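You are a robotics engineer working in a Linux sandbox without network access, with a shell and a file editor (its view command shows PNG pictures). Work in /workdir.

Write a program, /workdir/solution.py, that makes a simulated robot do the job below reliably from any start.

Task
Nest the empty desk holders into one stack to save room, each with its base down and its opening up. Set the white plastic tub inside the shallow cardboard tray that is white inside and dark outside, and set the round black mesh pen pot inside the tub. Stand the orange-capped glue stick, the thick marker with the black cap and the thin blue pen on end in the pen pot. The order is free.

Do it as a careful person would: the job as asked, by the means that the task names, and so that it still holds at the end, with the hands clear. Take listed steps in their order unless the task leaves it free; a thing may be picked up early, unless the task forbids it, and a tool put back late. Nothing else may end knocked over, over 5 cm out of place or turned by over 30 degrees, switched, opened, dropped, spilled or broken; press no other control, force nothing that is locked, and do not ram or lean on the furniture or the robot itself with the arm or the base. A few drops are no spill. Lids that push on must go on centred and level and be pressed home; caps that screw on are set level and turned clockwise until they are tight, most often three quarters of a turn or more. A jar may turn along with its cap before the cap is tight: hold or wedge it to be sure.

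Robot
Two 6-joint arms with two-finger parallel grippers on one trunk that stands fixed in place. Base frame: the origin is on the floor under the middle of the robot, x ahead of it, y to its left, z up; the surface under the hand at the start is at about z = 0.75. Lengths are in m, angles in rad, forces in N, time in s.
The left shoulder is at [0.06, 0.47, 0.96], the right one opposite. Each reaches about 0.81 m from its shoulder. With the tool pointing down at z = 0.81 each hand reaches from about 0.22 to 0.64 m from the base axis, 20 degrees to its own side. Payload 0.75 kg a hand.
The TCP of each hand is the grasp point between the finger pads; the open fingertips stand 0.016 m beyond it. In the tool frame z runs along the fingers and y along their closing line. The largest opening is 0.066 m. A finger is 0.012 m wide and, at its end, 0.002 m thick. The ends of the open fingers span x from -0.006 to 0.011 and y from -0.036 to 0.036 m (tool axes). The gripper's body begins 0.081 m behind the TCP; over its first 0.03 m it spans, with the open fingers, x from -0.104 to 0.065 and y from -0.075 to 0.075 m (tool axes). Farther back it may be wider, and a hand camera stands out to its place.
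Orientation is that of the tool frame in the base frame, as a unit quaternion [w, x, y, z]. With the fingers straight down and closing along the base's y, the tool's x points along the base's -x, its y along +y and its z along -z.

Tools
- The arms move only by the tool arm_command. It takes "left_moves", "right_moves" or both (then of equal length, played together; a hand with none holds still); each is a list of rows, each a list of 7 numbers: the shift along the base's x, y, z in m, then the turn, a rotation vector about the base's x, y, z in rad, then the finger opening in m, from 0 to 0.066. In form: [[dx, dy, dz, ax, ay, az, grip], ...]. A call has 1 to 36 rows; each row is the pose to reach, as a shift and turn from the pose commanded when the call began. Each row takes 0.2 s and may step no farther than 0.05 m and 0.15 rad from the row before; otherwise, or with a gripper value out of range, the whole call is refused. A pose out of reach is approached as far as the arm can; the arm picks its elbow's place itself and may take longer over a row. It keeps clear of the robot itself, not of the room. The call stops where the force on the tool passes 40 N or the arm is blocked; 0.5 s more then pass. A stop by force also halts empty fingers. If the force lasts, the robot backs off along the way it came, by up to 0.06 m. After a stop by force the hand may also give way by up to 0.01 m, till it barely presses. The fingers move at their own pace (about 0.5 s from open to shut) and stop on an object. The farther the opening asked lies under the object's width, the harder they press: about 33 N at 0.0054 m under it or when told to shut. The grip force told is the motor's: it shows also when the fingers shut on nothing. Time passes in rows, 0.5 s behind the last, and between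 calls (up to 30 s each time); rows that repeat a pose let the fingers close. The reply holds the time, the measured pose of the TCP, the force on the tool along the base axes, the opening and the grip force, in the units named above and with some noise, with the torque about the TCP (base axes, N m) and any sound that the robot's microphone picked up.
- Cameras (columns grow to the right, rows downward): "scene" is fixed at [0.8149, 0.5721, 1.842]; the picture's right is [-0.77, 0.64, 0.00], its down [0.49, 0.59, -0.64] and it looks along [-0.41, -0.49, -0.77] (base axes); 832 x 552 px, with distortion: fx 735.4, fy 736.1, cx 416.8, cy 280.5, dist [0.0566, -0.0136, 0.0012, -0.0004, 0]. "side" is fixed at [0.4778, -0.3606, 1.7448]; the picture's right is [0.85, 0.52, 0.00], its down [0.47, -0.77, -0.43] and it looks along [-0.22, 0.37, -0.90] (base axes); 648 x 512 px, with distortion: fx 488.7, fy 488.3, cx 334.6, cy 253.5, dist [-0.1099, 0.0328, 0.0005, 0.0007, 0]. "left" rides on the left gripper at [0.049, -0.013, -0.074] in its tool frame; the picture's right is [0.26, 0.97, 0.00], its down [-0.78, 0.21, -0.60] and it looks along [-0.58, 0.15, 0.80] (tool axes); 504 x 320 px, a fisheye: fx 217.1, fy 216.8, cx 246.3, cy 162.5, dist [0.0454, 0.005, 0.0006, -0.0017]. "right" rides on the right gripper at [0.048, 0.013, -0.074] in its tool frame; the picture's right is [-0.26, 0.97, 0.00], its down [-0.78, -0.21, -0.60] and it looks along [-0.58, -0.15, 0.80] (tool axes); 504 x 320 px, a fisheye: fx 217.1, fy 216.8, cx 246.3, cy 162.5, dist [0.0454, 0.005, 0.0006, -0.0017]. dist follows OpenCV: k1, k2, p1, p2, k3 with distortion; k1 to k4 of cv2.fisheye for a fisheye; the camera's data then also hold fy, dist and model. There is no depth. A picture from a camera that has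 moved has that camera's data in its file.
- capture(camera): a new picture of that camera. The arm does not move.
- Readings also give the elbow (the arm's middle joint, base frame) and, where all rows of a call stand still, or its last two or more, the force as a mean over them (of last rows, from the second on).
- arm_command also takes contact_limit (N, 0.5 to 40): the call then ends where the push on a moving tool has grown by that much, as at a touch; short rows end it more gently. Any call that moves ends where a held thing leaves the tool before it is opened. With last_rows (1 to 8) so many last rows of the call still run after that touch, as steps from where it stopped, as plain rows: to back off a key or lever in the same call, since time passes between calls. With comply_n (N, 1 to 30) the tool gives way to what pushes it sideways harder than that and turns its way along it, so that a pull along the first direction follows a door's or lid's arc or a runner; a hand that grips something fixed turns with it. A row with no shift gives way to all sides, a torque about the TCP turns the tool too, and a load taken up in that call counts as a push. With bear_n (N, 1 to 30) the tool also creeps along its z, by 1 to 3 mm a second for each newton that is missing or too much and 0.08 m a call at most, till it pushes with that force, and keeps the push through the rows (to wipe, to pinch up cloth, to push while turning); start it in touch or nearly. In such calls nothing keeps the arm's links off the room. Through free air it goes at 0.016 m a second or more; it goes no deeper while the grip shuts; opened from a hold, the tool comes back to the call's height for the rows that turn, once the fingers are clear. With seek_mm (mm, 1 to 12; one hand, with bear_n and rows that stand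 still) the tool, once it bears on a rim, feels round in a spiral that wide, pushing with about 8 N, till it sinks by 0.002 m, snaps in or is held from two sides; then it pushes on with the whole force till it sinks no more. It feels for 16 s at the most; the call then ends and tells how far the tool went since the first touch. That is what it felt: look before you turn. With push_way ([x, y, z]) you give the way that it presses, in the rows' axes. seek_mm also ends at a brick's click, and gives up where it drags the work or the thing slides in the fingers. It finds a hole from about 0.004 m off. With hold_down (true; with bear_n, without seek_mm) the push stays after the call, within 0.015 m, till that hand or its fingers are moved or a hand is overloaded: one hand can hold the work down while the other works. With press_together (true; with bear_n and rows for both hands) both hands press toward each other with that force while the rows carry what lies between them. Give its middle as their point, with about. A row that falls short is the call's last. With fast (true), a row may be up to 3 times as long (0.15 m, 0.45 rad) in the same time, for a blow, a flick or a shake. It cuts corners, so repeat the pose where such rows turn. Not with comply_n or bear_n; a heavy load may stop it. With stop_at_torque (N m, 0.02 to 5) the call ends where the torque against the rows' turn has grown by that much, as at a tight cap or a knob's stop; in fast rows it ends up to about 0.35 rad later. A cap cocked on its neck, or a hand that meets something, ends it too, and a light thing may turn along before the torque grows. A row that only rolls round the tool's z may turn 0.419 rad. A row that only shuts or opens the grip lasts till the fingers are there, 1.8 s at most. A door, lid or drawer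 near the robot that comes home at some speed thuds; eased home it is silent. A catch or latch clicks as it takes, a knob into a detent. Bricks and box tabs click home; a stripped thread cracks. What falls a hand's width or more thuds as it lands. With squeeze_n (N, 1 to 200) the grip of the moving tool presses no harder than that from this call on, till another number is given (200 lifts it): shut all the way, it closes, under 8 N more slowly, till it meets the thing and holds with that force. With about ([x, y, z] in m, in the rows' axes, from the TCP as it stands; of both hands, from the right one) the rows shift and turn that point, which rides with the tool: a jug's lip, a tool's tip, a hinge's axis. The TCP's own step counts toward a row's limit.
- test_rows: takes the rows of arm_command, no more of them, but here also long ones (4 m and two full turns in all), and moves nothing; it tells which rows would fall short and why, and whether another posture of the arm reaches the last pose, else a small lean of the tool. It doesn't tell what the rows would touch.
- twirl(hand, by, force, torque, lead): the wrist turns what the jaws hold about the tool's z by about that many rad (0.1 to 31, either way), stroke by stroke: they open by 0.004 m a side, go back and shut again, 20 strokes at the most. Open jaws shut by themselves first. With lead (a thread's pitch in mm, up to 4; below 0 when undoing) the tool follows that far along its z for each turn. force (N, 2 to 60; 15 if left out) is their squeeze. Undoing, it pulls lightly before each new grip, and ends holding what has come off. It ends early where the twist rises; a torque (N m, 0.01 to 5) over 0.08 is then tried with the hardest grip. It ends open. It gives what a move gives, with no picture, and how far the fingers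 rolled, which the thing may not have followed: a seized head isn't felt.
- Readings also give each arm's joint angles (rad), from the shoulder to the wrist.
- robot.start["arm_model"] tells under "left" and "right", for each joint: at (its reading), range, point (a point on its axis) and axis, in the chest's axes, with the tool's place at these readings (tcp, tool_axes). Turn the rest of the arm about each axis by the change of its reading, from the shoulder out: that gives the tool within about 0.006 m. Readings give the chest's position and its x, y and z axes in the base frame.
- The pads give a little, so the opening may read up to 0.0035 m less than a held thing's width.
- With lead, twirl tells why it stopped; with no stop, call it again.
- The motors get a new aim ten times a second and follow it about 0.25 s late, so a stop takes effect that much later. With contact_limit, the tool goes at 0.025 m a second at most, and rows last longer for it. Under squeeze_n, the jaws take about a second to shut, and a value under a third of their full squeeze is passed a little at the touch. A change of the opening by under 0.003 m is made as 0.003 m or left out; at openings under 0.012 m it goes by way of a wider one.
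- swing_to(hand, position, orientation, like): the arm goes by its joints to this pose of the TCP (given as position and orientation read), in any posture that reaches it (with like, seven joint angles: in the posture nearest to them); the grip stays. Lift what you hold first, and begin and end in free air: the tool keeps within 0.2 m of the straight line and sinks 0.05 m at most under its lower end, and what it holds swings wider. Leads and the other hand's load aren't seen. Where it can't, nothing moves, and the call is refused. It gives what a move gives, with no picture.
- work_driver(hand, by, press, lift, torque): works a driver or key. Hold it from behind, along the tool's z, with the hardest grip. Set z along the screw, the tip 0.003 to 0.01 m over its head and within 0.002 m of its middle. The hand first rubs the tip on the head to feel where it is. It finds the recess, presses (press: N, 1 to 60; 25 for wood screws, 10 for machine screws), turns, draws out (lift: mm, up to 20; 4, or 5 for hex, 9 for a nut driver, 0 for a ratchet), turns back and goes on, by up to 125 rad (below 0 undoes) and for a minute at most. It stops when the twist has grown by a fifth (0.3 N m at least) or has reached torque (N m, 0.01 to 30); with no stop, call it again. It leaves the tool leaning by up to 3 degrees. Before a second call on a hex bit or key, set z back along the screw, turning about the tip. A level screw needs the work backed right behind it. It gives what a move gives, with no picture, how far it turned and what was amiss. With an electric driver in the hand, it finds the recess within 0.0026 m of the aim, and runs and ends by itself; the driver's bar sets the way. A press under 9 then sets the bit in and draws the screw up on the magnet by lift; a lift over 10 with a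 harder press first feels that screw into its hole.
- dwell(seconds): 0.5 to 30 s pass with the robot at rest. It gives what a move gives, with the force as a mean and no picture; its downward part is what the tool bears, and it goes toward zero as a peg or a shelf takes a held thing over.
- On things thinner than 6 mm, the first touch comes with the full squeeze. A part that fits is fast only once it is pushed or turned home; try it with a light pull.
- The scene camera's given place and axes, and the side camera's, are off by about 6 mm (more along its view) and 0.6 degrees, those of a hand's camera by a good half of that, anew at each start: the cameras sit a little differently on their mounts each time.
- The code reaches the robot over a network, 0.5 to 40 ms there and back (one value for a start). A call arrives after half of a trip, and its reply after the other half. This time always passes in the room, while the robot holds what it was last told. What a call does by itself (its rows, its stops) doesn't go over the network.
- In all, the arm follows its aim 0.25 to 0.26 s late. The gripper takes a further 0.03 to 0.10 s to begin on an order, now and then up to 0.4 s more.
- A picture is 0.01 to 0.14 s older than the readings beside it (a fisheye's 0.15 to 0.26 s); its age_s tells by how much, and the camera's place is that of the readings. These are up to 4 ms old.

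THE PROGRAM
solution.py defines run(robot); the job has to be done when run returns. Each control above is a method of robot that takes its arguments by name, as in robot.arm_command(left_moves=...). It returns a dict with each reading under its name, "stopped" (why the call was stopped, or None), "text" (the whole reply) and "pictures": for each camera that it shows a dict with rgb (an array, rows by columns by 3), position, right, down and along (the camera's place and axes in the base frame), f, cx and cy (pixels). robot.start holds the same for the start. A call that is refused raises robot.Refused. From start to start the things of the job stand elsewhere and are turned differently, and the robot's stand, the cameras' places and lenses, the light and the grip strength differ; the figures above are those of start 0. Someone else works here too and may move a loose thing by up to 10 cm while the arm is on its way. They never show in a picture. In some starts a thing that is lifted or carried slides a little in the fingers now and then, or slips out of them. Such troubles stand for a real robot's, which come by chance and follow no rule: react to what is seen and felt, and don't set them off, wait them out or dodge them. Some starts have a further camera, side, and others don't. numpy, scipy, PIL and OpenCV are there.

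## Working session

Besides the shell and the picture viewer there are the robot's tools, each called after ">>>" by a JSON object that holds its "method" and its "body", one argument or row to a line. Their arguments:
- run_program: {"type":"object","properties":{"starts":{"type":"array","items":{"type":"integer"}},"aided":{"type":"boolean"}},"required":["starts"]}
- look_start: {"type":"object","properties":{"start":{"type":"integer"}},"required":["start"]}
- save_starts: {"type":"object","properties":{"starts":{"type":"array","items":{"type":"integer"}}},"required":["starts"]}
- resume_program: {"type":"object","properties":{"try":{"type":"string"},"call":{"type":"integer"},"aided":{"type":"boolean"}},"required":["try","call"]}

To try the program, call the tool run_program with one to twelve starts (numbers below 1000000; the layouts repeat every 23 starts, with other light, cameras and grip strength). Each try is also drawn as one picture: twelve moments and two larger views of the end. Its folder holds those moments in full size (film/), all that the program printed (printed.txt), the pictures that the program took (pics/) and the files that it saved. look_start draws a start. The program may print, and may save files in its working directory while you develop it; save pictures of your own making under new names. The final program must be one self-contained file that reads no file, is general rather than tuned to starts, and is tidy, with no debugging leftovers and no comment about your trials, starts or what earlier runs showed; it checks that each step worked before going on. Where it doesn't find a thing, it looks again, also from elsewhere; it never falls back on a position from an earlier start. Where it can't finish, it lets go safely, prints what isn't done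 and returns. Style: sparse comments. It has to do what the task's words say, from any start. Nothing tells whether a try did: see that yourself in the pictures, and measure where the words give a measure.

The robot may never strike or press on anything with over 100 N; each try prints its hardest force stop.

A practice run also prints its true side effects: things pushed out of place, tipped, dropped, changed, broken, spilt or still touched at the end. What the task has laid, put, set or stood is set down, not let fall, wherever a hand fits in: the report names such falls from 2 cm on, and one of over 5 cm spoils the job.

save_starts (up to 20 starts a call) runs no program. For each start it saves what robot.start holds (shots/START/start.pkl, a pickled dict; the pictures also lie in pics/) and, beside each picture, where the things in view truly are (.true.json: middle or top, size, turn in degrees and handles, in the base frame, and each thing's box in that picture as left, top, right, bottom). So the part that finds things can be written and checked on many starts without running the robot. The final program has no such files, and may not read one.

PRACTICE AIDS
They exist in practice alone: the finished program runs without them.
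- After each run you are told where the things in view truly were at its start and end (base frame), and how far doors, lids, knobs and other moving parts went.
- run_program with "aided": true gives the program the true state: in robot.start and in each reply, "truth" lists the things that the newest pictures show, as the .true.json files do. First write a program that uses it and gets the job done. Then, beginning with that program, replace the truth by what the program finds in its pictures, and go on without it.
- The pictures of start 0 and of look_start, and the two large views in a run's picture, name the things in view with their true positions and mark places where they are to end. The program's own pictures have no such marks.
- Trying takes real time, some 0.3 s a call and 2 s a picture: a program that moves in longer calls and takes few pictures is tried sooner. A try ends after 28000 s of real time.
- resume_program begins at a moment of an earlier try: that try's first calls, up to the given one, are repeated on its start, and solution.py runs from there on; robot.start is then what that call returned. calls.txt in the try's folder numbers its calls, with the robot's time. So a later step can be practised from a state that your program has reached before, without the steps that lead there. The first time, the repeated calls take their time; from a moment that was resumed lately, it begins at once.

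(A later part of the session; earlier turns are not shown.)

>>> {"method": "run_program", "body": {
  "starts": [168,169,170,171,172,173,174,175,176,177,179,185],
  "aided": true
}}

```text
start 168: the program ran to its end; ended at 567 s after 262 calls; force stops 0; side effects: none; picture: runs/028_start168/film.png
truly, at the start (base frame, m): white tub middle [0.392, -0.231, 0.8], turned 179.0 degrees; cardboard tray top [0.426, -0.031, 0.751], turned -91.0 degrees; pen pot middle [0.355, 0.249, 0.799], turned -8.0 degrees; white tub top [0.392, -0.231, 0.753], turned 179.0 degrees; glue stick middle [0.485, 0.279, 0.798], turned -54.0 degrees; pen pot top [0.355, 0.249, 0.754], turned -8.0 degrees; marker pen middle [0.574, 0.131, 0.759], turned -7.0 degrees; pen middle [0.432, 0.259, 0.755], turned -91.0 degrees; cardboard tray middle [0.418, -0.028, 0.773], turned -91.0 degrees; rubber stamp middle [0.469, 0.368, 0.789], turned -101.0 degrees; loose job slip middle [0.285, 0.422, 0.751], its own corners [[0.251, 0.476, 0.75], [0.245, 0.371, 0.75], [0.319, 0.367, 0.75], [0.325, 0.472, 0.75]], 100% lying open; slip pad middle [0.587, 0.266, 0.754], turned -86.0 degrees; ink pad middle [0.441, 0.478, 0.757], turned -89.0 degrees; ink pad lid middle [0.515, 0.479, 0.755], turned to 178.0 degrees (shut 0.0, open 178.0); loose order slip middle [0.594, 0.401, 0.75], its own corners [[0.558, 0.453, 0.75], [0.557, 0.348, 0.75], [0.631, 0.348, 0.75], [0.632, 0.453, 0.75]], 100% lying open
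truly, at the end (base frame, m): white tub middle [0.399, -0.027, 0.802], turned 179.0 degrees; cardboard tray top [0.426, -0.031, 0.751], turned -91.0 degrees; pen pot middle [0.363, -0.021, 0.804], turned -45.0 degrees; white tub top [0.399, -0.027, 0.754], turned 179.0 degrees; glue stick middle [0.364, -0.031, 0.807], turned -97.0 degrees; pen pot top [0.363, -0.021, 0.759], turned -45.0 degrees; marker pen middle [0.357, -0.002, 0.826], turned -102.0 degrees; pen middle [0.383, -0.011, 0.83], turned 130.0 degrees; paper scrap middle [0.378, -0.521, 0.752], turned 159.0 degrees; paper scrap middle [0.402, -0.515, 0.753], turned -172.0 degrees; loose job slip middle [0.285, 0.422, 0.751], its own corners [[0.251, 0.476, 0.75], [0.245, 0.371, 0.75], [0.319, 0.367, 0.75], [0.325, 0.472, 0.75]], 100% lying open; paper scrap middle [0.397, -0.537, 0.751], turned -131.0 degrees; paper scrap middle [0.399, -0.476, 0.752], turned 178.0 degrees; ink pad middle [0.441, 0.478, 0.757], turned -89.0 degrees; rubber stamp middle [0.469, 0.368, 0.789], turned -101.0 degrees; ink pad lid middle [0.515, 0.479, 0.755], turned to 178.0 degrees (shut 0.0, open 178.0)
truly, parts that move: ink pad lid turns from 0 (shut) to 178 (open) degrees: 178 at the start, 178 to 178 on the way, 178 at the end; stapler arm turns from 0 (shut) to 5 (open) degrees: -0 at the start, -0 to -0 on the way, -0 at the end; staple magazine slides from 0 (shut) to 60 (open) mm: 0 at the start, 0 to 0 on the way, 0 at the end; punch lever turns from 0 (shut) to 17 (open) degrees: -0 at the start, -0 to -0 on the way, -0 at the end; punch pins slides from 0 (shut) to 9 (open) mm: -0 at the start, -0 to -0 on the way, -0 at the end
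Setback: the pen pot isn't where it was.

start 169: the program ran to its end; ended at 575 s after 280 calls; force stops 0; side effects: none; picture: runs/028_start169/film.png
truly, at the start (base frame, m): white tub middle [0.388, -0.231, 0.8], turned 178.0 degrees; cardboard tray top [0.425, -0.032, 0.751], turned -92.0 degrees; pen pot middle [0.305, 0.272, 0.799], turned -58.0 degrees; white tub top [0.388, -0.231, 0.753], turned 178.0 degrees; glue stick middle [0.52, 0.259, 0.798], turned 81.0 degrees; pen pot top [0.305, 0.272, 0.754], turned -58.0 degrees; marker pen middle [0.52, 0.146, 0.759], turned 19.0 degrees; pen middle [0.424, 0.321, 0.755], turned 94.0 degrees; rubber stamp middle [0.475, 0.366, 0.789], turned -102.0 degrees; cardboard tray middle [0.417, -0.029, 0.773], turned -92.0 degrees; slip pad middle [0.591, 0.262, 0.754], turned -87.0 degrees; loose job slip middle [0.293, 0.462, 0.751], its own corners [[0.26, 0.517, 0.75], [0.253, 0.413, 0.75], [0.327, 0.407, 0.75], [0.334, 0.512, 0.75]], 100% lying open; ink pad middle [0.449, 0.476, 0.757], turned -90.0 degrees; ink pad lid middle [0.523, 0.476, 0.755], turned to 178.0 degrees (shut 0.0, open 178.0); loose order slip middle [0.603, 0.436, 0.75], its own corners [[0.567, 0.489, 0.75], [0.565, 0.384, 0.75], [0.639, 0.382, 0.75], [0.641, 0.487, 0.75]], 100% lying open
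truly, at the end (base frame, m): white tub middle [0.396, -0.026, 0.802], turned 177.0 degrees; cardboard tray top [0.425, -0.032, 0.751], turned -92.0 degrees; pen pot middle [0.357, -0.021, 0.804], turned -107.0 degrees; white tub top [0.396, -0.026, 0.754], turned 177.0 degrees; glue stick middle [0.365, -0.029, 0.807], turned 39.0 degrees; pen pot top [0.357, -0.021, 0.759], turned -107.0 degrees; marker pen middle [0.36, 0.0, 0.826], turned -131.0 degrees; pen middle [0.35, -0.04, 0.82], turned -41.0 degrees; loose job slip middle [0.293, 0.462, 0.751], its own corners [[0.26, 0.517, 0.75], [0.253, 0.413, 0.75], [0.327, 0.407, 0.75], [0.334, 0.512, 0.75]], 100% lying open; paper scrap middle [0.37, -0.482, 0.752], turned 158.0 degrees; paper scrap middle [0.389, -0.499, 0.751], turned -132.0 degrees; paper scrap middle [0.394, -0.476, 0.753], turned -173.0 degrees; paper scrap middle [0.392, -0.437, 0.752], turned 177.0 degrees; ink pad middle [0.449, 0.476, 0.757], turned -90.0 degrees; rubber stamp middle [0.475, 0.366, 0.789], turned -102.0 degrees; stapler arm middle [0.553, -0.581, 0.79], turned to -0.0 degrees (shut 0.0, open 5.0)
truly, parts that move: ink pad lid turns from 0 (shut) to 178 (open) degrees: 178 at the start, 178 to 178 on the way, 178 at the end; stapler arm turns from 0 (shut) to 5 (open) degrees: -0 at the start, -0 to -0 on the way, -0 at the end; staple magazine slides from 0 (shut) to 60 (open) mm: 0 at the start, 0 to 0 on the way, 0 at the end; staple carrier turns from 0 (shut) to 10 (open) degrees: -0 at the start, -0 to -0 on the way, -0 at the end; punch lever turns from 0 (shut) to 17 (open) degrees: -0 at the start, -0 to -0 on the way, -0 at the end; punch pins slides from 0 (shut) to 9 (open) mm: -0 at the start, -0 to -0 on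 the way, -0 at the end

start 170: the program ran to its end; ended at 574 s after 265 calls; force stops 0; side effects: none; picture: runs/028_start170/film.png
truly, at the start (base frame, m): white tub middle [0.42, -0.197, 0.8], turned 178.0 degrees; cardboard tray top [0.456, 0.002, 0.751], turned -92.0 degrees; pen pot middle [0.243, 0.333, 0.799], turned 82.0 degrees; white tub top [0.42, -0.197, 0.753], turned 178.0 degrees; glue stick middle [0.361, 0.303, 0.798], turned -109.0 degrees; pen pot top [0.243, 0.333, 0.754], turned 82.0 degrees; marker pen middle [0.593, 0.188, 0.759], turned -22.0 degrees; pen middle [0.441, 0.276, 0.755], turned 104.0 degrees; cardboard tray middle [0.448, 0.005, 0.773], turned -92.0 degrees; rubber stamp middle [0.503, 0.401, 0.789], turned -102.0 degrees; ink pad middle [0.477, 0.511, 0.757], turned -90.0 degrees; loose job slip middle [0.321, 0.504, 0.751], its own corners [[0.288, 0.559, 0.75], [0.281, 0.454, 0.75], [0.355, 0.45, 0.75], [0.362, 0.554, 0.75]], 100% lying open; ink pad lid middle [0.551, 0.511, 0.755], turned to 178.0 degrees (shut 0.0, open 178.0); loose order slip middle [0.631, 0.48, 0.75], its own corners [[0.594, 0.533, 0.75], [0.593, 0.428, 0.75], [0.667, 0.427, 0.75], [0.668, 0.532, 0.75]], 100% lying open; slip pad middle [0.62, 0.297, 0.754], turned -87.0 degrees
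truly, at the end (base frame, m): white tub middle [0.431, 0.008, 0.802], turned 178.0 degrees; cardboard tray top [0.456, 0.003, 0.751], turned -92.0 degrees; pen pot middle [0.391, 0.022, 0.804], turned 139.0 degrees; white tub top [0.431, 0.008, 0.754], turned 178.0 degrees; glue stick middle [0.403, 0.018, 0.807], turned -51.0 degrees; pen pot top [0.391, 0.022, 0.759], turned 139.0 degrees; marker pen middle [0.409, 0.037, 0.826], turned 170.0 degrees; pen middle [0.389, 0.032, 0.819], turned 46.0 degrees; loose job slip middle [0.321, 0.504, 0.751], its own corners [[0.288, 0.559, 0.75], [0.281, 0.454, 0.75], [0.355, 0.45, 0.75], [0.362, 0.554, 0.75]], 100% lying open; paper scrap middle [0.404, -0.44, 0.752], turned 158.0 degrees; paper scrap middle [0.423, -0.456, 0.751], turned -132.0 degrees; paper scrap middle [0.428, -0.433, 0.753], turned -173.0 degrees; ink pad middle [0.477, 0.511, 0.757], turned -90.0 degrees; paper scrap middle [0.426, -0.394, 0.752], turned 177.0 degrees; rubber stamp middle [0.503, 0.401, 0.789], turned -102.0 degrees; stapler arm middle [0.588, -0.537, 0.79], turned to -0.0 degrees (shut 0.0, open 5.0)
truly, parts that move: ink pad lid turns from 0 (shut) to 178 (open) degrees: 178 at the start, 178 to 178 on the way, 178 at the end; stapler arm turns from 0 (shut) to 5 (open) degrees: -0 at the start, -0 to -0 on the way, -0 at the end; staple carrier turns from 0 (shut) to 10 (open) degrees: -0 at the start, -0 to -0 on the way, -0 at the end; staple magazine slides from 0 (shut) to 60 (open) mm: 0 at the start, 0 to 0 on the way, 0 at the end; punch lever turns from 0 (shut) to 17 (open) degrees: -0 at the start, -0 to -0 on the way, -0 at the end; punch pins slides from 0 (shut) to 9 (open) mm: -0 at the start, -0 to -0 on the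 way, -0 at the end
Setback: the marker isn't where it was.

start 171: the program ran to its end; ended at 618 s after 284 calls; force stops 0; side effects: none; picture: runs/028_start171/film.png
truly, at the start (base frame, m): white tub middle [0.409, -0.273, 0.8], turned 172.0 degrees; cardboard tray top [0.421, 0.007, 0.751], turned 89.0 degrees; pen pot middle [0.311, 0.297, 0.799], turned -100.0 degrees; white tub top [0.409, -0.273, 0.753], turned 172.0 degrees; glue stick middle [0.388, 0.257, 0.798], turned 73.0 degrees; pen pot top [0.311, 0.297, 0.754], turned -100.0 degrees; marker pen middle [0.479, 0.18, 0.759], turned 177.0 degrees; pen middle [0.51, 0.27, 0.755], turned -63.0 degrees; cardboard tray middle [0.43, 0.004, 0.773], turned 89.0 degrees; rubber stamp middle [0.483, 0.385, 0.789], turned -101.0 degrees; loose job slip middle [0.299, 0.44, 0.751], its own corners [[0.265, 0.494, 0.75], [0.26, 0.39, 0.75], [0.334, 0.386, 0.75], [0.339, 0.491, 0.75]], 100% lying open; ink pad middle [0.455, 0.494, 0.757], turned -89.0 degrees; slip pad middle [0.602, 0.283, 0.754], turned -86.0 degrees; ink pad lid middle [0.529, 0.496, 0.755], turned to 178.0 degrees (shut 0.0, open 178.0); loose order slip middle [0.609, 0.421, 0.75], its own corners [[0.572, 0.473, 0.75], [0.572, 0.369, 0.75], [0.646, 0.369, 0.75], [0.646, 0.474, 0.75]], 100% lying open
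truly, at the end (base frame, m): white tub middle [0.41, 0.007, 0.802], turned 179.0 degrees; cardboard tray top [0.421, 0.007, 0.751], turned 89.0 degrees; pen pot middle [0.371, 0.003, 0.804], turned -76.0 degrees; white tub top [0.41, 0.007, 0.754], turned 179.0 degrees; glue stick middle [0.375, -0.009, 0.807], turned -14.0 degrees; pen pot top [0.371, 0.003, 0.759], turned -76.0 degrees; marker pen middle [0.381, 0.022, 0.826], turned -113.0 degrees; pen middle [0.377, 0.009, 0.818], turned 168.0 degrees; loose job slip middle [0.299, 0.44, 0.751], its own corners [[0.265, 0.494, 0.75], [0.26, 0.39, 0.75], [0.334, 0.386, 0.75], [0.339, 0.491, 0.75]], 100% lying open; paper scrap middle [0.398, -0.502, 0.752], turned 159.0 degrees; paper scrap middle [0.417, -0.518, 0.751], turned -131.0 degrees; paper scrap middle [0.422, -0.495, 0.753], turned -172.0 degrees; paper scrap middle [0.419, -0.457, 0.752], turned 178.0 degrees; ink pad middle [0.455, 0.494, 0.757], turned -89.0 degrees; rubber stamp middle [0.483, 0.385, 0.789], turned -101.0 degrees; ink pad lid middle [0.529, 0.496, 0.755], turned to 178.0 degrees (shut 0.0, open 178.0)
truly, parts that move: ink pad lid turns from 0 (shut) to 178 (open) degrees: 178 at the start, 178 to 178 on the way, 178 at the end; stapler arm turns from 0 (shut) to 5 (open) degrees: -0 at the start, -0 to -0 on the way, -0 at the end; staple magazine slides from 0 (shut) to 60 (open) mm: 0 at the start, 0 to 0 on the way, 0 at the end; staple carrier turns from 0 (shut) to 10 (open) degrees: -0 at the start, -0 to -0 on the way, -0 at the end; punch lever turns from 0 (shut) to 17 (open) degrees: -0 at the start, -0 to -0 on the way, -0 at the end

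start 172: the program ran to its end; ended at 664 s after 301 calls; force stops 0; side effects: none; picture: runs/028_start172/film.png
truly, at the start (base frame, m): white tub middle [0.427, -0.348, 0.8], turned -178.0 degrees; cardboard tray top [0.423, -0.097, 0.751], turned -88.0 degrees; pen pot middle [0.214, 0.208, 0.799], turned -90.0 degrees; white tub top [0.427, -0.348, 0.753], turned -178.0 degrees; glue stick middle [0.311, 0.157, 0.798], turned -113.0 degrees; pen pot top [0.214, 0.208, 0.754], turned -90.0 degrees; marker pen middle [0.541, 0.104, 0.759], turned -6.0 degrees; pen middle [0.336, 0.279, 0.755], turned -142.0 degrees; loose job slip middle [0.257, 0.395, 0.751], its own corners [[0.22, 0.447, 0.75], [0.22, 0.342, 0.75], [0.294, 0.342, 0.75], [0.294, 0.447, 0.75]], 100% lying open; paper scrap middle [0.4, -0.542, 0.752], turned 162.0 degrees; ink pad middle [0.411, 0.412, 0.757], turned -86.0 degrees; paper scrap middle [0.418, -0.495, 0.752], turned -179.0 degrees; paper scrap middle [0.424, -0.534, 0.753], turned -169.0 degrees; paper scrap middle [0.42, -0.557, 0.751], turned -128.0 degrees; rubber stamp middle [0.445, 0.304, 0.789], turned -98.0 degrees; ink pad lid middle [0.485, 0.417, 0.755], turned to 178.0 degrees (shut 0.0, open 178.0)
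truly, at the end (base frame, m): white tub middle [0.375, -0.062, 0.802], turned -178.0 degrees; cardboard tray top [0.423, -0.097, 0.751], turned -88.0 degrees; pen pot middle [0.335, -0.065, 0.804], turned -148.0 degrees; white tub top [0.375, -0.062, 0.754], turned -178.0 degrees; glue stick middle [0.344, -0.076, 0.807], turned -154.0 degrees; pen pot top [0.335, -0.065, 0.759], turned -148.0 degrees; marker pen middle [0.336, -0.047, 0.826], turned -113.0 degrees; pen middle [0.307, -0.068, 0.829], turned 164.0 degrees; paper scrap middle [0.4, -0.542, 0.752], turned 162.0 degrees; paper scrap middle [0.418, -0.495, 0.752], turned -179.0 degrees; paper scrap middle [0.424, -0.534, 0.753], turned -169.0 degrees; paper scrap middle [0.42, -0.557, 0.751], turned -128.0 degrees; loose job slip middle [0.257, 0.395, 0.751], its own corners [[0.22, 0.447, 0.75], [0.22, 0.342, 0.75], [0.294, 0.342, 0.75], [0.294, 0.447, 0.75]], 100% lying open; ink pad middle [0.411, 0.412, 0.757], turned -86.0 degrees; ink pad lid middle [0.485, 0.417, 0.755], turned to 178.0 degrees (shut 0.0, open 178.0); rubber stamp middle [0.445, 0.304, 0.789], turned -98.0 degrees
truly, parts that move: ink pad lid turns from 0 (shut) to 178 (open) degrees: 178 at the start, 178 to 178 on the way, 178 at the end; stapler arm turns from 0 (shut) to 5 (open) degrees: -0 at the start, -0 to -0 on the way, -0 at the end; staple carrier turns from 0 (shut) to 10 (open) degrees: -0 at the start, -0 to -0 on the way, -0 at the end; punch lever turns from 0 (shut) to 17 (open) degrees: -0 at the start, -0 to -0 on the way, -0 at the end; punch pins slides from 0 (shut) to 9 (open) mm: -0 at the start, -0 to -0 on the way, -0 at the end
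Setback: the blue pen isn't where it was.

start 173: the program ran to its end; ended at 639 s after 298 calls; force stops 0; side effects: none; picture: runs/028_start173/film.png
truly, at the start (base frame, m): white tub middle [0.397, -0.293, 0.8], turned 178.0 degrees; cardboard tray top [0.436, -0.094, 0.751], turned -92.0 degrees; pen pot middle [0.325, 0.151, 0.799], turned 59.0 degrees; white tub top [0.397, -0.293, 0.753], turned 178.0 degrees; glue stick middle [0.459, 0.078, 0.798], turned -10.0 degrees; pen pot top [0.325, 0.151, 0.754], turned 59.0 degrees; marker pen middle [0.565, 0.076, 0.759], turned -5.0 degrees; pen middle [0.354, 0.304, 0.755], turned -123.0 degrees; rubber stamp middle [0.488, 0.304, 0.789], turned -102.0 degrees; cardboard tray middle [0.428, -0.091, 0.773], turned -92.0 degrees; ink pad middle [0.463, 0.414, 0.757], turned -90.0 degrees; slip pad middle [0.604, 0.199, 0.754], turned -87.0 degrees; loose job slip middle [0.309, 0.444, 0.751], its own corners [[0.277, 0.499, 0.75], [0.268, 0.394, 0.75], [0.342, 0.388, 0.75], [0.35, 0.493, 0.75]], 100% lying open; ink pad lid middle [0.537, 0.413, 0.755], turned to 178.0 degrees (shut 0.0, open 178.0); loose order slip middle [0.618, 0.415, 0.75], its own corners [[0.583, 0.469, 0.75], [0.58, 0.364, 0.75], [0.654, 0.362, 0.75], [0.657, 0.467, 0.75]], 100% lying open; paper scrap middle [0.402, -0.456, 0.752], turned 176.0 degrees
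truly, at the end (base frame, m): white tub middle [0.391, -0.055, 0.802], turned 178.0 degrees; cardboard tray top [0.436, -0.095, 0.751], turned -93.0 degrees; pen pot middle [0.352, -0.059, 0.804], turned 54.0 degrees; white tub top [0.391, -0.055, 0.754], turned 178.0 degrees; glue stick middle [0.361, -0.068, 0.807], turned -30.0 degrees; pen pot top [0.352, -0.059, 0.759], turned 54.0 degrees; marker pen middle [0.345, -0.041, 0.826], turned -118.0 degrees; pen middle [0.324, -0.061, 0.828], turned -36.0 degrees; paper scrap middle [0.38, -0.501, 0.752], turned 157.0 degrees; loose job slip middle [0.309, 0.444, 0.751], its own corners [[0.277, 0.499, 0.75], [0.268, 0.394, 0.75], [0.342, 0.388, 0.75], [0.35, 0.493, 0.75]], 100% lying open; paper scrap middle [0.398, -0.518, 0.751], turned -133.0 degrees; paper scrap middle [0.404, -0.495, 0.753], turned -173.0 degrees; paper scrap middle [0.402, -0.456, 0.752], turned 176.0 degrees; ink pad middle [0.463, 0.414, 0.757], turned -90.0 degrees; stapler arm middle [0.563, -0.601, 0.79], turned to -0.0 degrees (shut 0.0, open 5.0); staple carrier middle [0.563, -0.602, 0.778], turned to -0.0 degrees (shut 0.0, open 10.0)
truly, parts that move: ink pad lid turns from 0 (shut) to 178 (open) degrees: 178 at the start, 178 to 178 on the way, 178 at the end; stapler arm turns from 0 (shut) to 5 (open) degrees: -0 at the start, -0 to -0 on the way, -0 at the end; staple magazine slides from 0 (shut) to 60 (open) mm: 0 at the start, 0 to 0 on the way, 0 at the end; staple carrier turns from 0 (shut) to 10 (open) degrees: -0 at the start, -0 to -0 on the way, -0 at the end; punch lever turns from 0 (shut) to 17 (open) degrees: -0 at the start, -0 to -0 on the way, -0 at the end; punch pins slides from 0 (shut) to 9 (open) mm: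 -0 at the start, -0 to -0 on the way, -0 at the end
Setback: the marker isn't where it was.
Setback: the marker isn't where it was.
Setback: the fingers missed the marker.

start 174: the program ran to its end; ended at 683 s after 308 calls; force stops 0; side effects: none; picture: runs/028_start174/film.png
truly, at the start (base frame, m): white tub middle [0.472, -0.224, 0.8], turned -163.0 degrees; cardboard tray top [0.421, 0.043, 0.751], turned -83.0 degrees; pen pot middle [0.222, 0.354, 0.799], turned -135.0 degrees; white tub top [0.472, -0.224, 0.753], turned -163.0 degrees; glue stick middle [0.253, 0.188, 0.798], turned -126.0 degrees; pen pot top [0.222, 0.354, 0.754], turned -135.0 degrees; marker pen middle [0.453, 0.261, 0.759], turned 118.0 degrees; pen middle [0.402, 0.367, 0.755], turned -178.0 degrees; cardboard tray middle [0.412, 0.044, 0.773], turned -83.0 degrees; rubber stamp middle [0.407, 0.444, 0.789], turned -93.0 degrees; slip pad middle [0.539, 0.359, 0.754], turned -78.0 degrees; ink pad middle [0.364, 0.548, 0.757], turned -81.0 degrees; ink pad lid middle [0.438, 0.56, 0.755], turned to 178.0 degrees (shut 0.0, open 178.0); loose order slip middle [0.523, 0.526, 0.75], its own corners [[0.479, 0.573, 0.75], [0.494, 0.469, 0.75], [0.567, 0.48, 0.75], [0.553, 0.584, 0.75]], 100% lying open; loose job slip middle [0.214, 0.504, 0.751], its own corners [[0.172, 0.553, 0.75], [0.181, 0.448, 0.75], [0.255, 0.455, 0.75], [0.246, 0.559, 0.75]], 100% lying open; letter tray middle [0.723, 0.497, 0.782], turned -170.0 degrees
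truly, at the end (base frame, m): white tub middle [0.376, 0.042, 0.802], turned -173.0 degrees; cardboard tray top [0.421, 0.043, 0.751], turned -83.0 degrees; pen pot middle [0.376, 0.039, 0.804], turned 144.0 degrees; white tub top [0.376, 0.042, 0.754], turned -173.0 degrees; glue stick middle [0.368, 0.041, 0.807], turned 172.0 degrees; pen pot top [0.376, 0.039, 0.759], turned 144.0 degrees; marker pen middle [0.396, 0.046, 0.826], turned -57.0 degrees; pen middle [0.38, 0.054, 0.829], turned -82.0 degrees; rubber stamp middle [0.407, 0.444, 0.789], turned -93.0 degrees; ink pad middle [0.364, 0.548, 0.757], turned -81.0 degrees; loose job slip middle [0.214, 0.504, 0.751], its own corners [[0.172, 0.553, 0.75], [0.181, 0.448, 0.75], [0.255, 0.455, 0.75], [0.246, 0.559, 0.75]], 100% lying open; ink pad lid middle [0.438, 0.56, 0.755], turned to 178.0 degrees (shut 0.0, open 178.0); paper scrap middle [0.438, -0.417, 0.752], turned 167.0 degrees; paper scrap middle [0.459, -0.43, 0.751], turned -123.0 degrees; paper scrap middle [0.461, -0.407, 0.753], turned -164.0 degrees; paper scrap middle [0.453, -0.369, 0.752], turned -174.0 degrees
truly, parts that move: ink pad lid turns from 0 (shut) to 178 (open) degrees: 178 at the start, 178 to 178 on the way, 178 at the end; punch lever turns from 0 (shut) to 17 (open) degrees: -0 at the start, -0 to -0 on the way, -0 at the end; stapler arm turns from 0 (shut) to 5 (open) degrees: -0 at the start, -0 to -0 on the way, -0 at the end; staple magazine slides from 0 (shut) to 60 (open) mm: 0 at the start, 0 to 0 on the way, 0 at the end; staple carrier turns from 0 (shut) to 10 (open) degrees: -0 at the start, -0 to -0 on the way, -0 at the end; punch pins slides from 0 (shut) to 9 (open) mm: -0 at the start, -0 to -0 on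 the way, -0 at the end
Setback: the white tub isn't where it was.

start 175: the program ran to its end; ended at 722 s after 329 calls; force stops 0; side effects: none; picture: runs/028_start175/film.png
truly, at the start (base frame, m): white tub middle [0.425, -0.259, 0.8], turned -180.0 degrees; cardboard tray top [0.454, -0.059, 0.751], turned -90.0 degrees; pen pot middle [0.239, 0.192, 0.799], turned -114.0 degrees; white tub top [0.425, -0.259, 0.753], turned -180.0 degrees; glue stick middle [0.409, 0.143, 0.798], turned -137.0 degrees; pen pot top [0.239, 0.192, 0.754], turned -114.0 degrees; marker pen middle [0.547, 0.144, 0.759], turned 7.0 degrees; pen middle [0.435, 0.229, 0.755], turned -141.0 degrees; cardboard tray middle [0.445, -0.056, 0.773], turned -90.0 degrees; rubber stamp middle [0.487, 0.341, 0.789], turned -100.0 degrees; loose job slip middle [0.301, 0.428, 0.751], its own corners [[0.266, 0.481, 0.75], [0.263, 0.376, 0.75], [0.337, 0.374, 0.75], [0.34, 0.479, 0.75]], 100% lying open; slip pad middle [0.608, 0.242, 0.754], turned -85.0 degrees; ink pad middle [0.456, 0.45, 0.757], turned -88.0 degrees; paper scrap middle [0.437, -0.467, 0.752], turned 179.0 degrees
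truly, at the end (base frame, m): white tub middle [0.406, -0.023, 0.802], turned -180.0 degrees; cardboard tray top [0.454, -0.059, 0.751], turned -90.0 degrees; pen pot middle [0.369, -0.023, 0.804], turned -91.0 degrees; white tub top [0.406, -0.023, 0.754], turned -180.0 degrees; glue stick middle [0.374, -0.033, 0.807], turned -151.0 degrees; pen pot top [0.369, -0.023, 0.759], turned -91.0 degrees; marker pen middle [0.37, -0.003, 0.826], turned -123.0 degrees; pen middle [0.359, -0.043, 0.822], turned -39.0 degrees; loose job slip middle [0.301, 0.428, 0.751], its own corners [[0.266, 0.481, 0.75], [0.263, 0.376, 0.75], [0.337, 0.374, 0.75], [0.34, 0.479, 0.75]], 100% lying open; paper scrap middle [0.417, -0.513, 0.752], turned 160.0 degrees; paper scrap middle [0.437, -0.528, 0.751], turned -130.0 degrees; paper scrap middle [0.441, -0.506, 0.753], turned -171.0 degrees; paper scrap middle [0.437, -0.467, 0.752], turned 179.0 degrees; ink pad middle [0.456, 0.45, 0.757], turned -88.0 degrees; rubber stamp middle [0.487, 0.341, 0.789], turned -100.0 degrees; ink pad lid middle [0.531, 0.453, 0.755], turned to 178.0 degrees (shut 0.0, open 178.0)
truly, parts that move: ink pad lid turns from 0 (shut) to 178 (open) degrees: 178 at the start, 178 to 178 on the way, 178 at the end; stapler arm turns from 0 (shut) to 5 (open) degrees: -0 at the start, -0 to -0 on the way, -0 at the end; staple magazine slides from 0 (shut) to 60 (open) mm: 0 at the start, 0 to 0 on the way, 0 at the end; staple carrier turns from 0 (shut) to 10 (open) degrees: -0 at the start, -0 to -0 on the way, -0 at the end; punch lever turns from 0 (shut) to 17 (open) degrees: -0 at the start, -0 to -0 on the way, -0 at the end; punch pins slides from 0 (shut) to 9 (open) mm: -0 at the start, -0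 to -0 on the way, -0 at the end
Setback: the pen pot slipped out of the fingers.
Setback: the marker slipped out of the fingers.
Setback: the marker is out of reach.
Setback: the marker is out of reach.
Setback: the marker is out of reach.
Setback: the marker is out of reach.
Setback: the marker is out of reach.
Setback: the marker is out of reach.
Setback: the marker is out of reach.
Setback: the marker is out of reach.

start 176: the program ran to its end; ended at 570 s after 275 calls; force stops 0; side effects: none; picture: runs/028_start176/film.png
truly, at the start (base frame, m): white tub middle [0.489, -0.259, 0.8], turned -12.0 degrees; cardboard tray top [0.504, -0.007, 0.751], turned -92.0 degrees; pen pot middle [0.255, 0.238, 0.799], turned -158.0 degrees; white tub top [0.489, -0.259, 0.753], turned -12.0 degrees; glue stick middle [0.427, 0.307, 0.798], turned 91.0 degrees; pen pot top [0.255, 0.238, 0.754], turned -158.0 degrees; marker pen middle [0.633, 0.164, 0.759], turned 174.0 degrees; pen middle [0.518, 0.252, 0.755], turned 140.0 degrees; cardboard tray middle [0.496, -0.004, 0.773], turned -92.0 degrees; rubber stamp middle [0.552, 0.392, 0.789], turned -102.0 degrees; loose job slip middle [0.369, 0.472, 0.751], its own corners [[0.336, 0.527, 0.75], [0.329, 0.422, 0.75], [0.403, 0.417, 0.75], [0.41, 0.522, 0.75]], 100% lying open; slip pad middle [0.669, 0.288, 0.754], turned -87.0 degrees; ink pad middle [0.525, 0.501, 0.757], turned -90.0 degrees
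truly, at the end (base frame, m): white tub middle [0.458, -0.002, 0.802], turned -1.0 degrees; cardboard tray top [0.504, -0.007, 0.751], turned -92.0 degrees; pen pot middle [0.419, -0.008, 0.804], turned -126.0 degrees; white tub top [0.458, -0.002, 0.754], turned -1.0 degrees; glue stick middle [0.424, -0.019, 0.807], turned 37.0 degrees; pen pot top [0.419, -0.008, 0.759], turned -126.0 degrees; marker pen middle [0.413, 0.008, 0.826], turned -127.0 degrees; pen middle [0.408, -0.03, 0.822], turned -44.0 degrees; loose job slip middle [0.369, 0.472, 0.751], its own corners [[0.336, 0.527, 0.75], [0.329, 0.422, 0.75], [0.403, 0.417, 0.75], [0.41, 0.522, 0.75]], 100% lying open; paper scrap middle [0.451, -0.472, 0.752], turned 158.0 degrees; paper scrap middle [0.47, -0.488, 0.751], turned -132.0 degrees; paper scrap middle [0.476, -0.466, 0.753], turned -173.0 degrees; paper scrap middle [0.473, -0.427, 0.752], turned 177.0 degrees; ink pad middle [0.525, 0.501, 0.757], turned -90.0 degrees; rubber stamp middle [0.552, 0.392, 0.789], turned -102.0 degrees; stapler arm middle [0.635, -0.569, 0.79], turned to -0.0 degrees (shut 0.0, open 5.0)
truly, parts that move: ink pad lid turns from 0 (shut) to 178 (open) degrees: 178 at the start, 178 to 178 on the way, 178 at the end; stapler arm turns from 0 (shut) to 5 (open) degrees: -0 at the start, -0 to -0 on the way, -0 at the end; staple carrier turns from 0 (shut) to 10 (open) degrees: -0 at the start, -0 to -0 on the way, -0 at the end; punch lever turns from 0 (shut) to 17 (open) degrees: -0 at the start, -0 to -0 on the way, -0 at the end; punch pins slides from 0 (shut) to 9 (open) mm: -0 at the start, -0 to -0 on the way, -0 at the end
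Setback: the fingers missed the marker.

start 177: the program ran to its end; ended at 524 s after 248 calls; force stops 0; side effects: none; picture: runs/028_start177/film.png
truly, at the start (base frame, m): white tub middle [0.474, -0.259, 0.8], turned 163.0 degrees; cardboard tray top [0.494, 0.006, 0.751], turned -89.0 degrees; pen pot middle [0.378, 0.231, 0.799], turned 176.0 degrees; white tub top [0.474, -0.259, 0.753], turned 163.0 degrees; glue stick middle [0.423, 0.323, 0.798], turned 21.0 degrees; pen pot top [0.378, 0.231, 0.754], turned 176.0 degrees; marker pen middle [0.533, 0.233, 0.759], turned 100.0 degrees; pen middle [0.476, 0.345, 0.755], turned 88.0 degrees; cardboard tray middle [0.485, 0.009, 0.773], turned -89.0 degrees; rubber stamp middle [0.525, 0.406, 0.789], turned -99.0 degrees; loose job slip middle [0.339, 0.466, 0.751], its own corners [[0.303, 0.519, 0.75], [0.301, 0.414, 0.75], [0.375, 0.412, 0.75], [0.377, 0.517, 0.75]], 100% lying open; slip pad middle [0.646, 0.308, 0.754], turned -84.0 degrees; ink pad middle [0.494, 0.515, 0.757], turned -87.0 degrees; ink pad lid middle [0.568, 0.518, 0.755], turned to 178.0 degrees (shut 0.0, open 178.0); loose order slip middle [0.649, 0.454, 0.75], its own corners [[0.611, 0.505, 0.75], [0.614, 0.4, 0.75], [0.688, 0.402, 0.75], [0.685, 0.507, 0.75]], 100% lying open
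truly, at the end (base frame, m): white tub middle [0.448, 0.01, 0.802], turned 179.0 degrees; cardboard tray top [0.494, 0.006, 0.751], turned -89.0 degrees; pen pot middle [0.411, 0.007, 0.804], turned 136.0 degrees; white tub top [0.448, 0.01, 0.754], turned 179.0 degrees; glue stick middle [0.418, -0.005, 0.807], turned 21.0 degrees; pen pot top [0.411, 0.007, 0.759], turned 136.0 degrees; marker pen middle [0.388, 0.0, 0.827], turned -149.0 degrees; pen middle [0.404, 0.005, 0.818], turned 68.0 degrees; loose job slip middle [0.339, 0.466, 0.751], its own corners [[0.303, 0.519, 0.75], [0.301, 0.414, 0.75], [0.375, 0.412, 0.75], [0.377, 0.517, 0.75]], 100% lying open; ink pad middle [0.494, 0.515, 0.757], turned -87.0 degrees; paper scrap middle [0.46, -0.474, 0.752], turned 161.0 degrees; paper scrap middle [0.479, -0.49, 0.751], turned -130.0 degrees; paper scrap middle [0.484, -0.467, 0.753], turned -170.0 degrees; rubber stamp middle [0.525, 0.406, 0.789], turned -99.0 degrees; paper scrap middle [0.479, -0.428, 0.752], turned 179.0 degrees; ink pad lid middle [0.568, 0.518, 0.755], turned to 178.0 degrees (shut 0.0, open 178.0)
truly, parts that move: ink pad lid turns from 0 (shut) to 178 (open) degrees: 178 at the start, 178 to 178 on the way, 178 at the end; stapler arm turns from 0 (shut) to 5 (open) degrees: -0 at the start, -0 to -0 on the way, -0 at the end; staple magazine slides from 0 (shut) to 60 (open) mm: 0 at the start, 0 to 0 on the way, 0 at the end; staple carrier turns from 0 (shut) to 10 (open) degrees: -0 at the start, -0 to -0 on the way, -0 at the end; punch lever turns from 0 (shut) to 17 (open) degrees: -0 at the start, -0 to -0 on the way, -0 at the end

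start 179: the program ran to its end; ended at 706 s after 325 calls; force stops 0; side effects: none; picture: runs/028_start179/film.png
truly, at the start (base frame, m): white tub middle [0.444, -0.325, 0.8], turned 172.0 degrees; cardboard tray top [0.538, -0.072, 0.751], turned 87.0 degrees; pen pot middle [0.283, 0.141, 0.799], turned -17.0 degrees; white tub top [0.444, -0.325, 0.753], turned 172.0 degrees; glue stick middle [0.511, 0.186, 0.798], turned -176.0 degrees; pen pot top [0.283, 0.141, 0.754], turned -17.0 degrees; marker pen middle [0.616, 0.112, 0.759], turned 18.0 degrees; pen middle [0.462, 0.243, 0.755], turned -13.0 degrees; cardboard tray middle [0.546, -0.075, 0.773], turned 87.0 degrees; rubber stamp middle [0.546, 0.321, 0.789], turned -104.0 degrees; loose job slip middle [0.367, 0.419, 0.751], its own corners [[0.336, 0.475, 0.75], [0.325, 0.371, 0.75], [0.398, 0.363, 0.75], [0.409, 0.467, 0.75]], 100% lying open
truly, at the end (base frame, m): white tub middle [0.512, -0.042, 0.802], turned 177.0 degrees; cardboard tray top [0.538, -0.072, 0.751], turned 87.0 degrees; pen pot middle [0.474, -0.033, 0.804], turned 65.0 degrees; white tub top [0.512, -0.042, 0.754], turned 177.0 degrees; glue stick middle [0.472, -0.044, 0.807], turned 129.0 degrees; pen pot top [0.474, -0.033, 0.759], turned 65.0 degrees; marker pen middle [0.455, -0.035, 0.824], turned 58.0 degrees; pen middle [0.47, -0.027, 0.818], turned -8.0 degrees; paper scrap middle [0.413, -0.528, 0.752], turned 156.0 degrees; paper scrap middle [0.431, -0.544, 0.751], turned -134.0 degrees; paper scrap middle [0.437, -0.522, 0.753], turned -175.0 degrees; paper scrap middle [0.436, -0.483, 0.752], turned 175.0 degrees; loose job slip middle [0.367, 0.419, 0.751], its own corners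 [[0.336, 0.475, 0.75], [0.325, 0.371, 0.75], [0.398, 0.363, 0.75], [0.409, 0.467, 0.75]], 100% lying open; ink pad middle [0.523, 0.432, 0.757], turned -92.0 degrees; stapler arm middle [0.593, -0.632, 0.79], turned to -0.0 degrees (shut 0.0, open 5.0); staple magazine middle [0.594, -0.616, 0.774], slid to 0.0 (shut 0.0, open 0.06)
truly, parts that move: ink pad lid turns from 0 (shut) to 178 (open) degrees: 178 at the start, 178 to 178 on the way, 178 at the end; stapler arm turns from 0 (shut) to 5 (open) degrees: -0 at the start, -0 to -0 on the way, -0 at the end; staple magazine slides from 0 (shut) to 60 (open) mm: 0 at the start, 0 to 0 on the way, 0 at the end; staple carrier turns from 0 (shut) to 10 (open) degrees: -0 at the start, -0 to -0 on the way, -0 at the end; punch lever turns from 0 (shut) to 17 (open) degrees: -0 at the start, -0 to -0 on the way, -0 at the end; punch pins slides from 0 (shut) to 9 (open) mm: -0 at the start, -0 to -0 on the way, -0 at the end
Setback: the pen pot slipped out of the fingers.
Setback: the pen pot slipped out of the fingers.

start 185: the program ran to its end; ended at 634 s after 285 calls; force stops 0; side effects: none; picture: runs/028_start185/film.png
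truly, at the start (base frame, m): white tub middle [0.312, -0.397, 0.8], turned -2.0 degrees; cardboard tray top [0.417, -0.127, 0.751], turned -97.0 degrees; pen pot middle [0.285, 0.212, 0.799], turned -111.0 degrees; white tub top [0.312, -0.397, 0.753], turned -2.0 degrees; glue stick middle [0.502, 0.137, 0.798], turned 147.0 degrees; pen pot top [0.285, 0.212, 0.754], turned -111.0 degrees; marker pen middle [0.566, 0.05, 0.759], turned 0.0 degrees; pen middle [0.445, 0.201, 0.755], turned 172.0 degrees; cardboard tray middle [0.409, -0.124, 0.773], turned -97.0 degrees; rubber stamp middle [0.499, 0.265, 0.789], turned -107.0 degrees; loose job slip middle [0.323, 0.344, 0.751], its own corners [[0.294, 0.402, 0.75], [0.278, 0.298, 0.75], [0.351, 0.287, 0.75], [0.367, 0.39, 0.75]], 100% lying open; slip pad middle [0.607, 0.152, 0.754], turned -92.0 degrees; ink pad middle [0.483, 0.377, 0.757], turned -95.0 degrees; ink pad lid middle [0.557, 0.371, 0.755], turned to 178.0 degrees (shut 0.0, open 178.0); loose order slip middle [0.629, 0.292, 0.75], its own corners [[0.597, 0.348, 0.75], [0.586, 0.244, 0.75], [0.66, 0.236, 0.75], [0.671, 0.341, 0.75]], 100% lying open
truly, at the end (base frame, m): white tub middle [0.371, -0.09, 0.802], turned -7.0 degrees; cardboard tray top [0.417, -0.127, 0.751], turned -97.0 degrees; pen pot middle [0.334, -0.089, 0.804], turned -109.0 degrees; white tub top [0.371, -0.09, 0.754], turned -7.0 degrees; glue stick middle [0.34, -0.104, 0.807], turned 146.0 degrees; pen pot top [0.334, -0.089, 0.759], turned -109.0 degrees; marker pen middle [0.339, -0.079, 0.826], turned -130.0 degrees; pen middle [0.309, -0.078, 0.829], turned -42.0 degrees; paper scrap middle [0.346, -0.56, 0.752], turned 172.0 degrees; paper scrap middle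 [0.32, -0.603, 0.752], turned 153.0 degrees; paper scrap middle [0.345, -0.599, 0.753], turned -178.0 degrees; paper scrap middle [0.338, -0.621, 0.751], turned -137.0 degrees; loose job slip middle [0.323, 0.344, 0.751], its own corners [[0.294, 0.402, 0.75], [0.278, 0.298, 0.75], [0.351, 0.287, 0.75], [0.367, 0.39, 0.75]], 100% lying open; ink pad middle [0.483, 0.377, 0.757], turned -95.0 degrees; stapler arm middle [0.495, -0.717, 0.79], turned to -0.0 degrees (shut 0.0, open 5.0); staple magazine middle [0.497, -0.701, 0.774], slid to 0.0 (shut 0.0, open 0.06)
truly, parts that move: ink pad lid turns from 0 (shut) to 178 (open) degrees: 178 at the start, 178 to 178 on the way, 178 at the end; stapler arm turns from 0 (shut) to 5 (open) degrees: -0 at the start, -0 to -0 on the way, -0 at the end; staple carrier turns from 0 (shut) to 10 (open) degrees: -0 at the start, -0 to -0 on the way, -0 at the end; staple magazine slides from 0 (shut) to 60 (open) mm: 0 at the start, 0 to 0 on the way, 0 at the end; punch lever turns from 0 (shut) to 17 (open) degrees: -0 at the start, -0 to -0 on the way, -0 at the end; punch pins slides from 0 (shut) to 9 (open) mm: -0 at the start, -0 to -0 on the way, -0 at the end
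Setback: the white tub slipped out of the fingers.
Setback: the blue pen isn't where it was.
```

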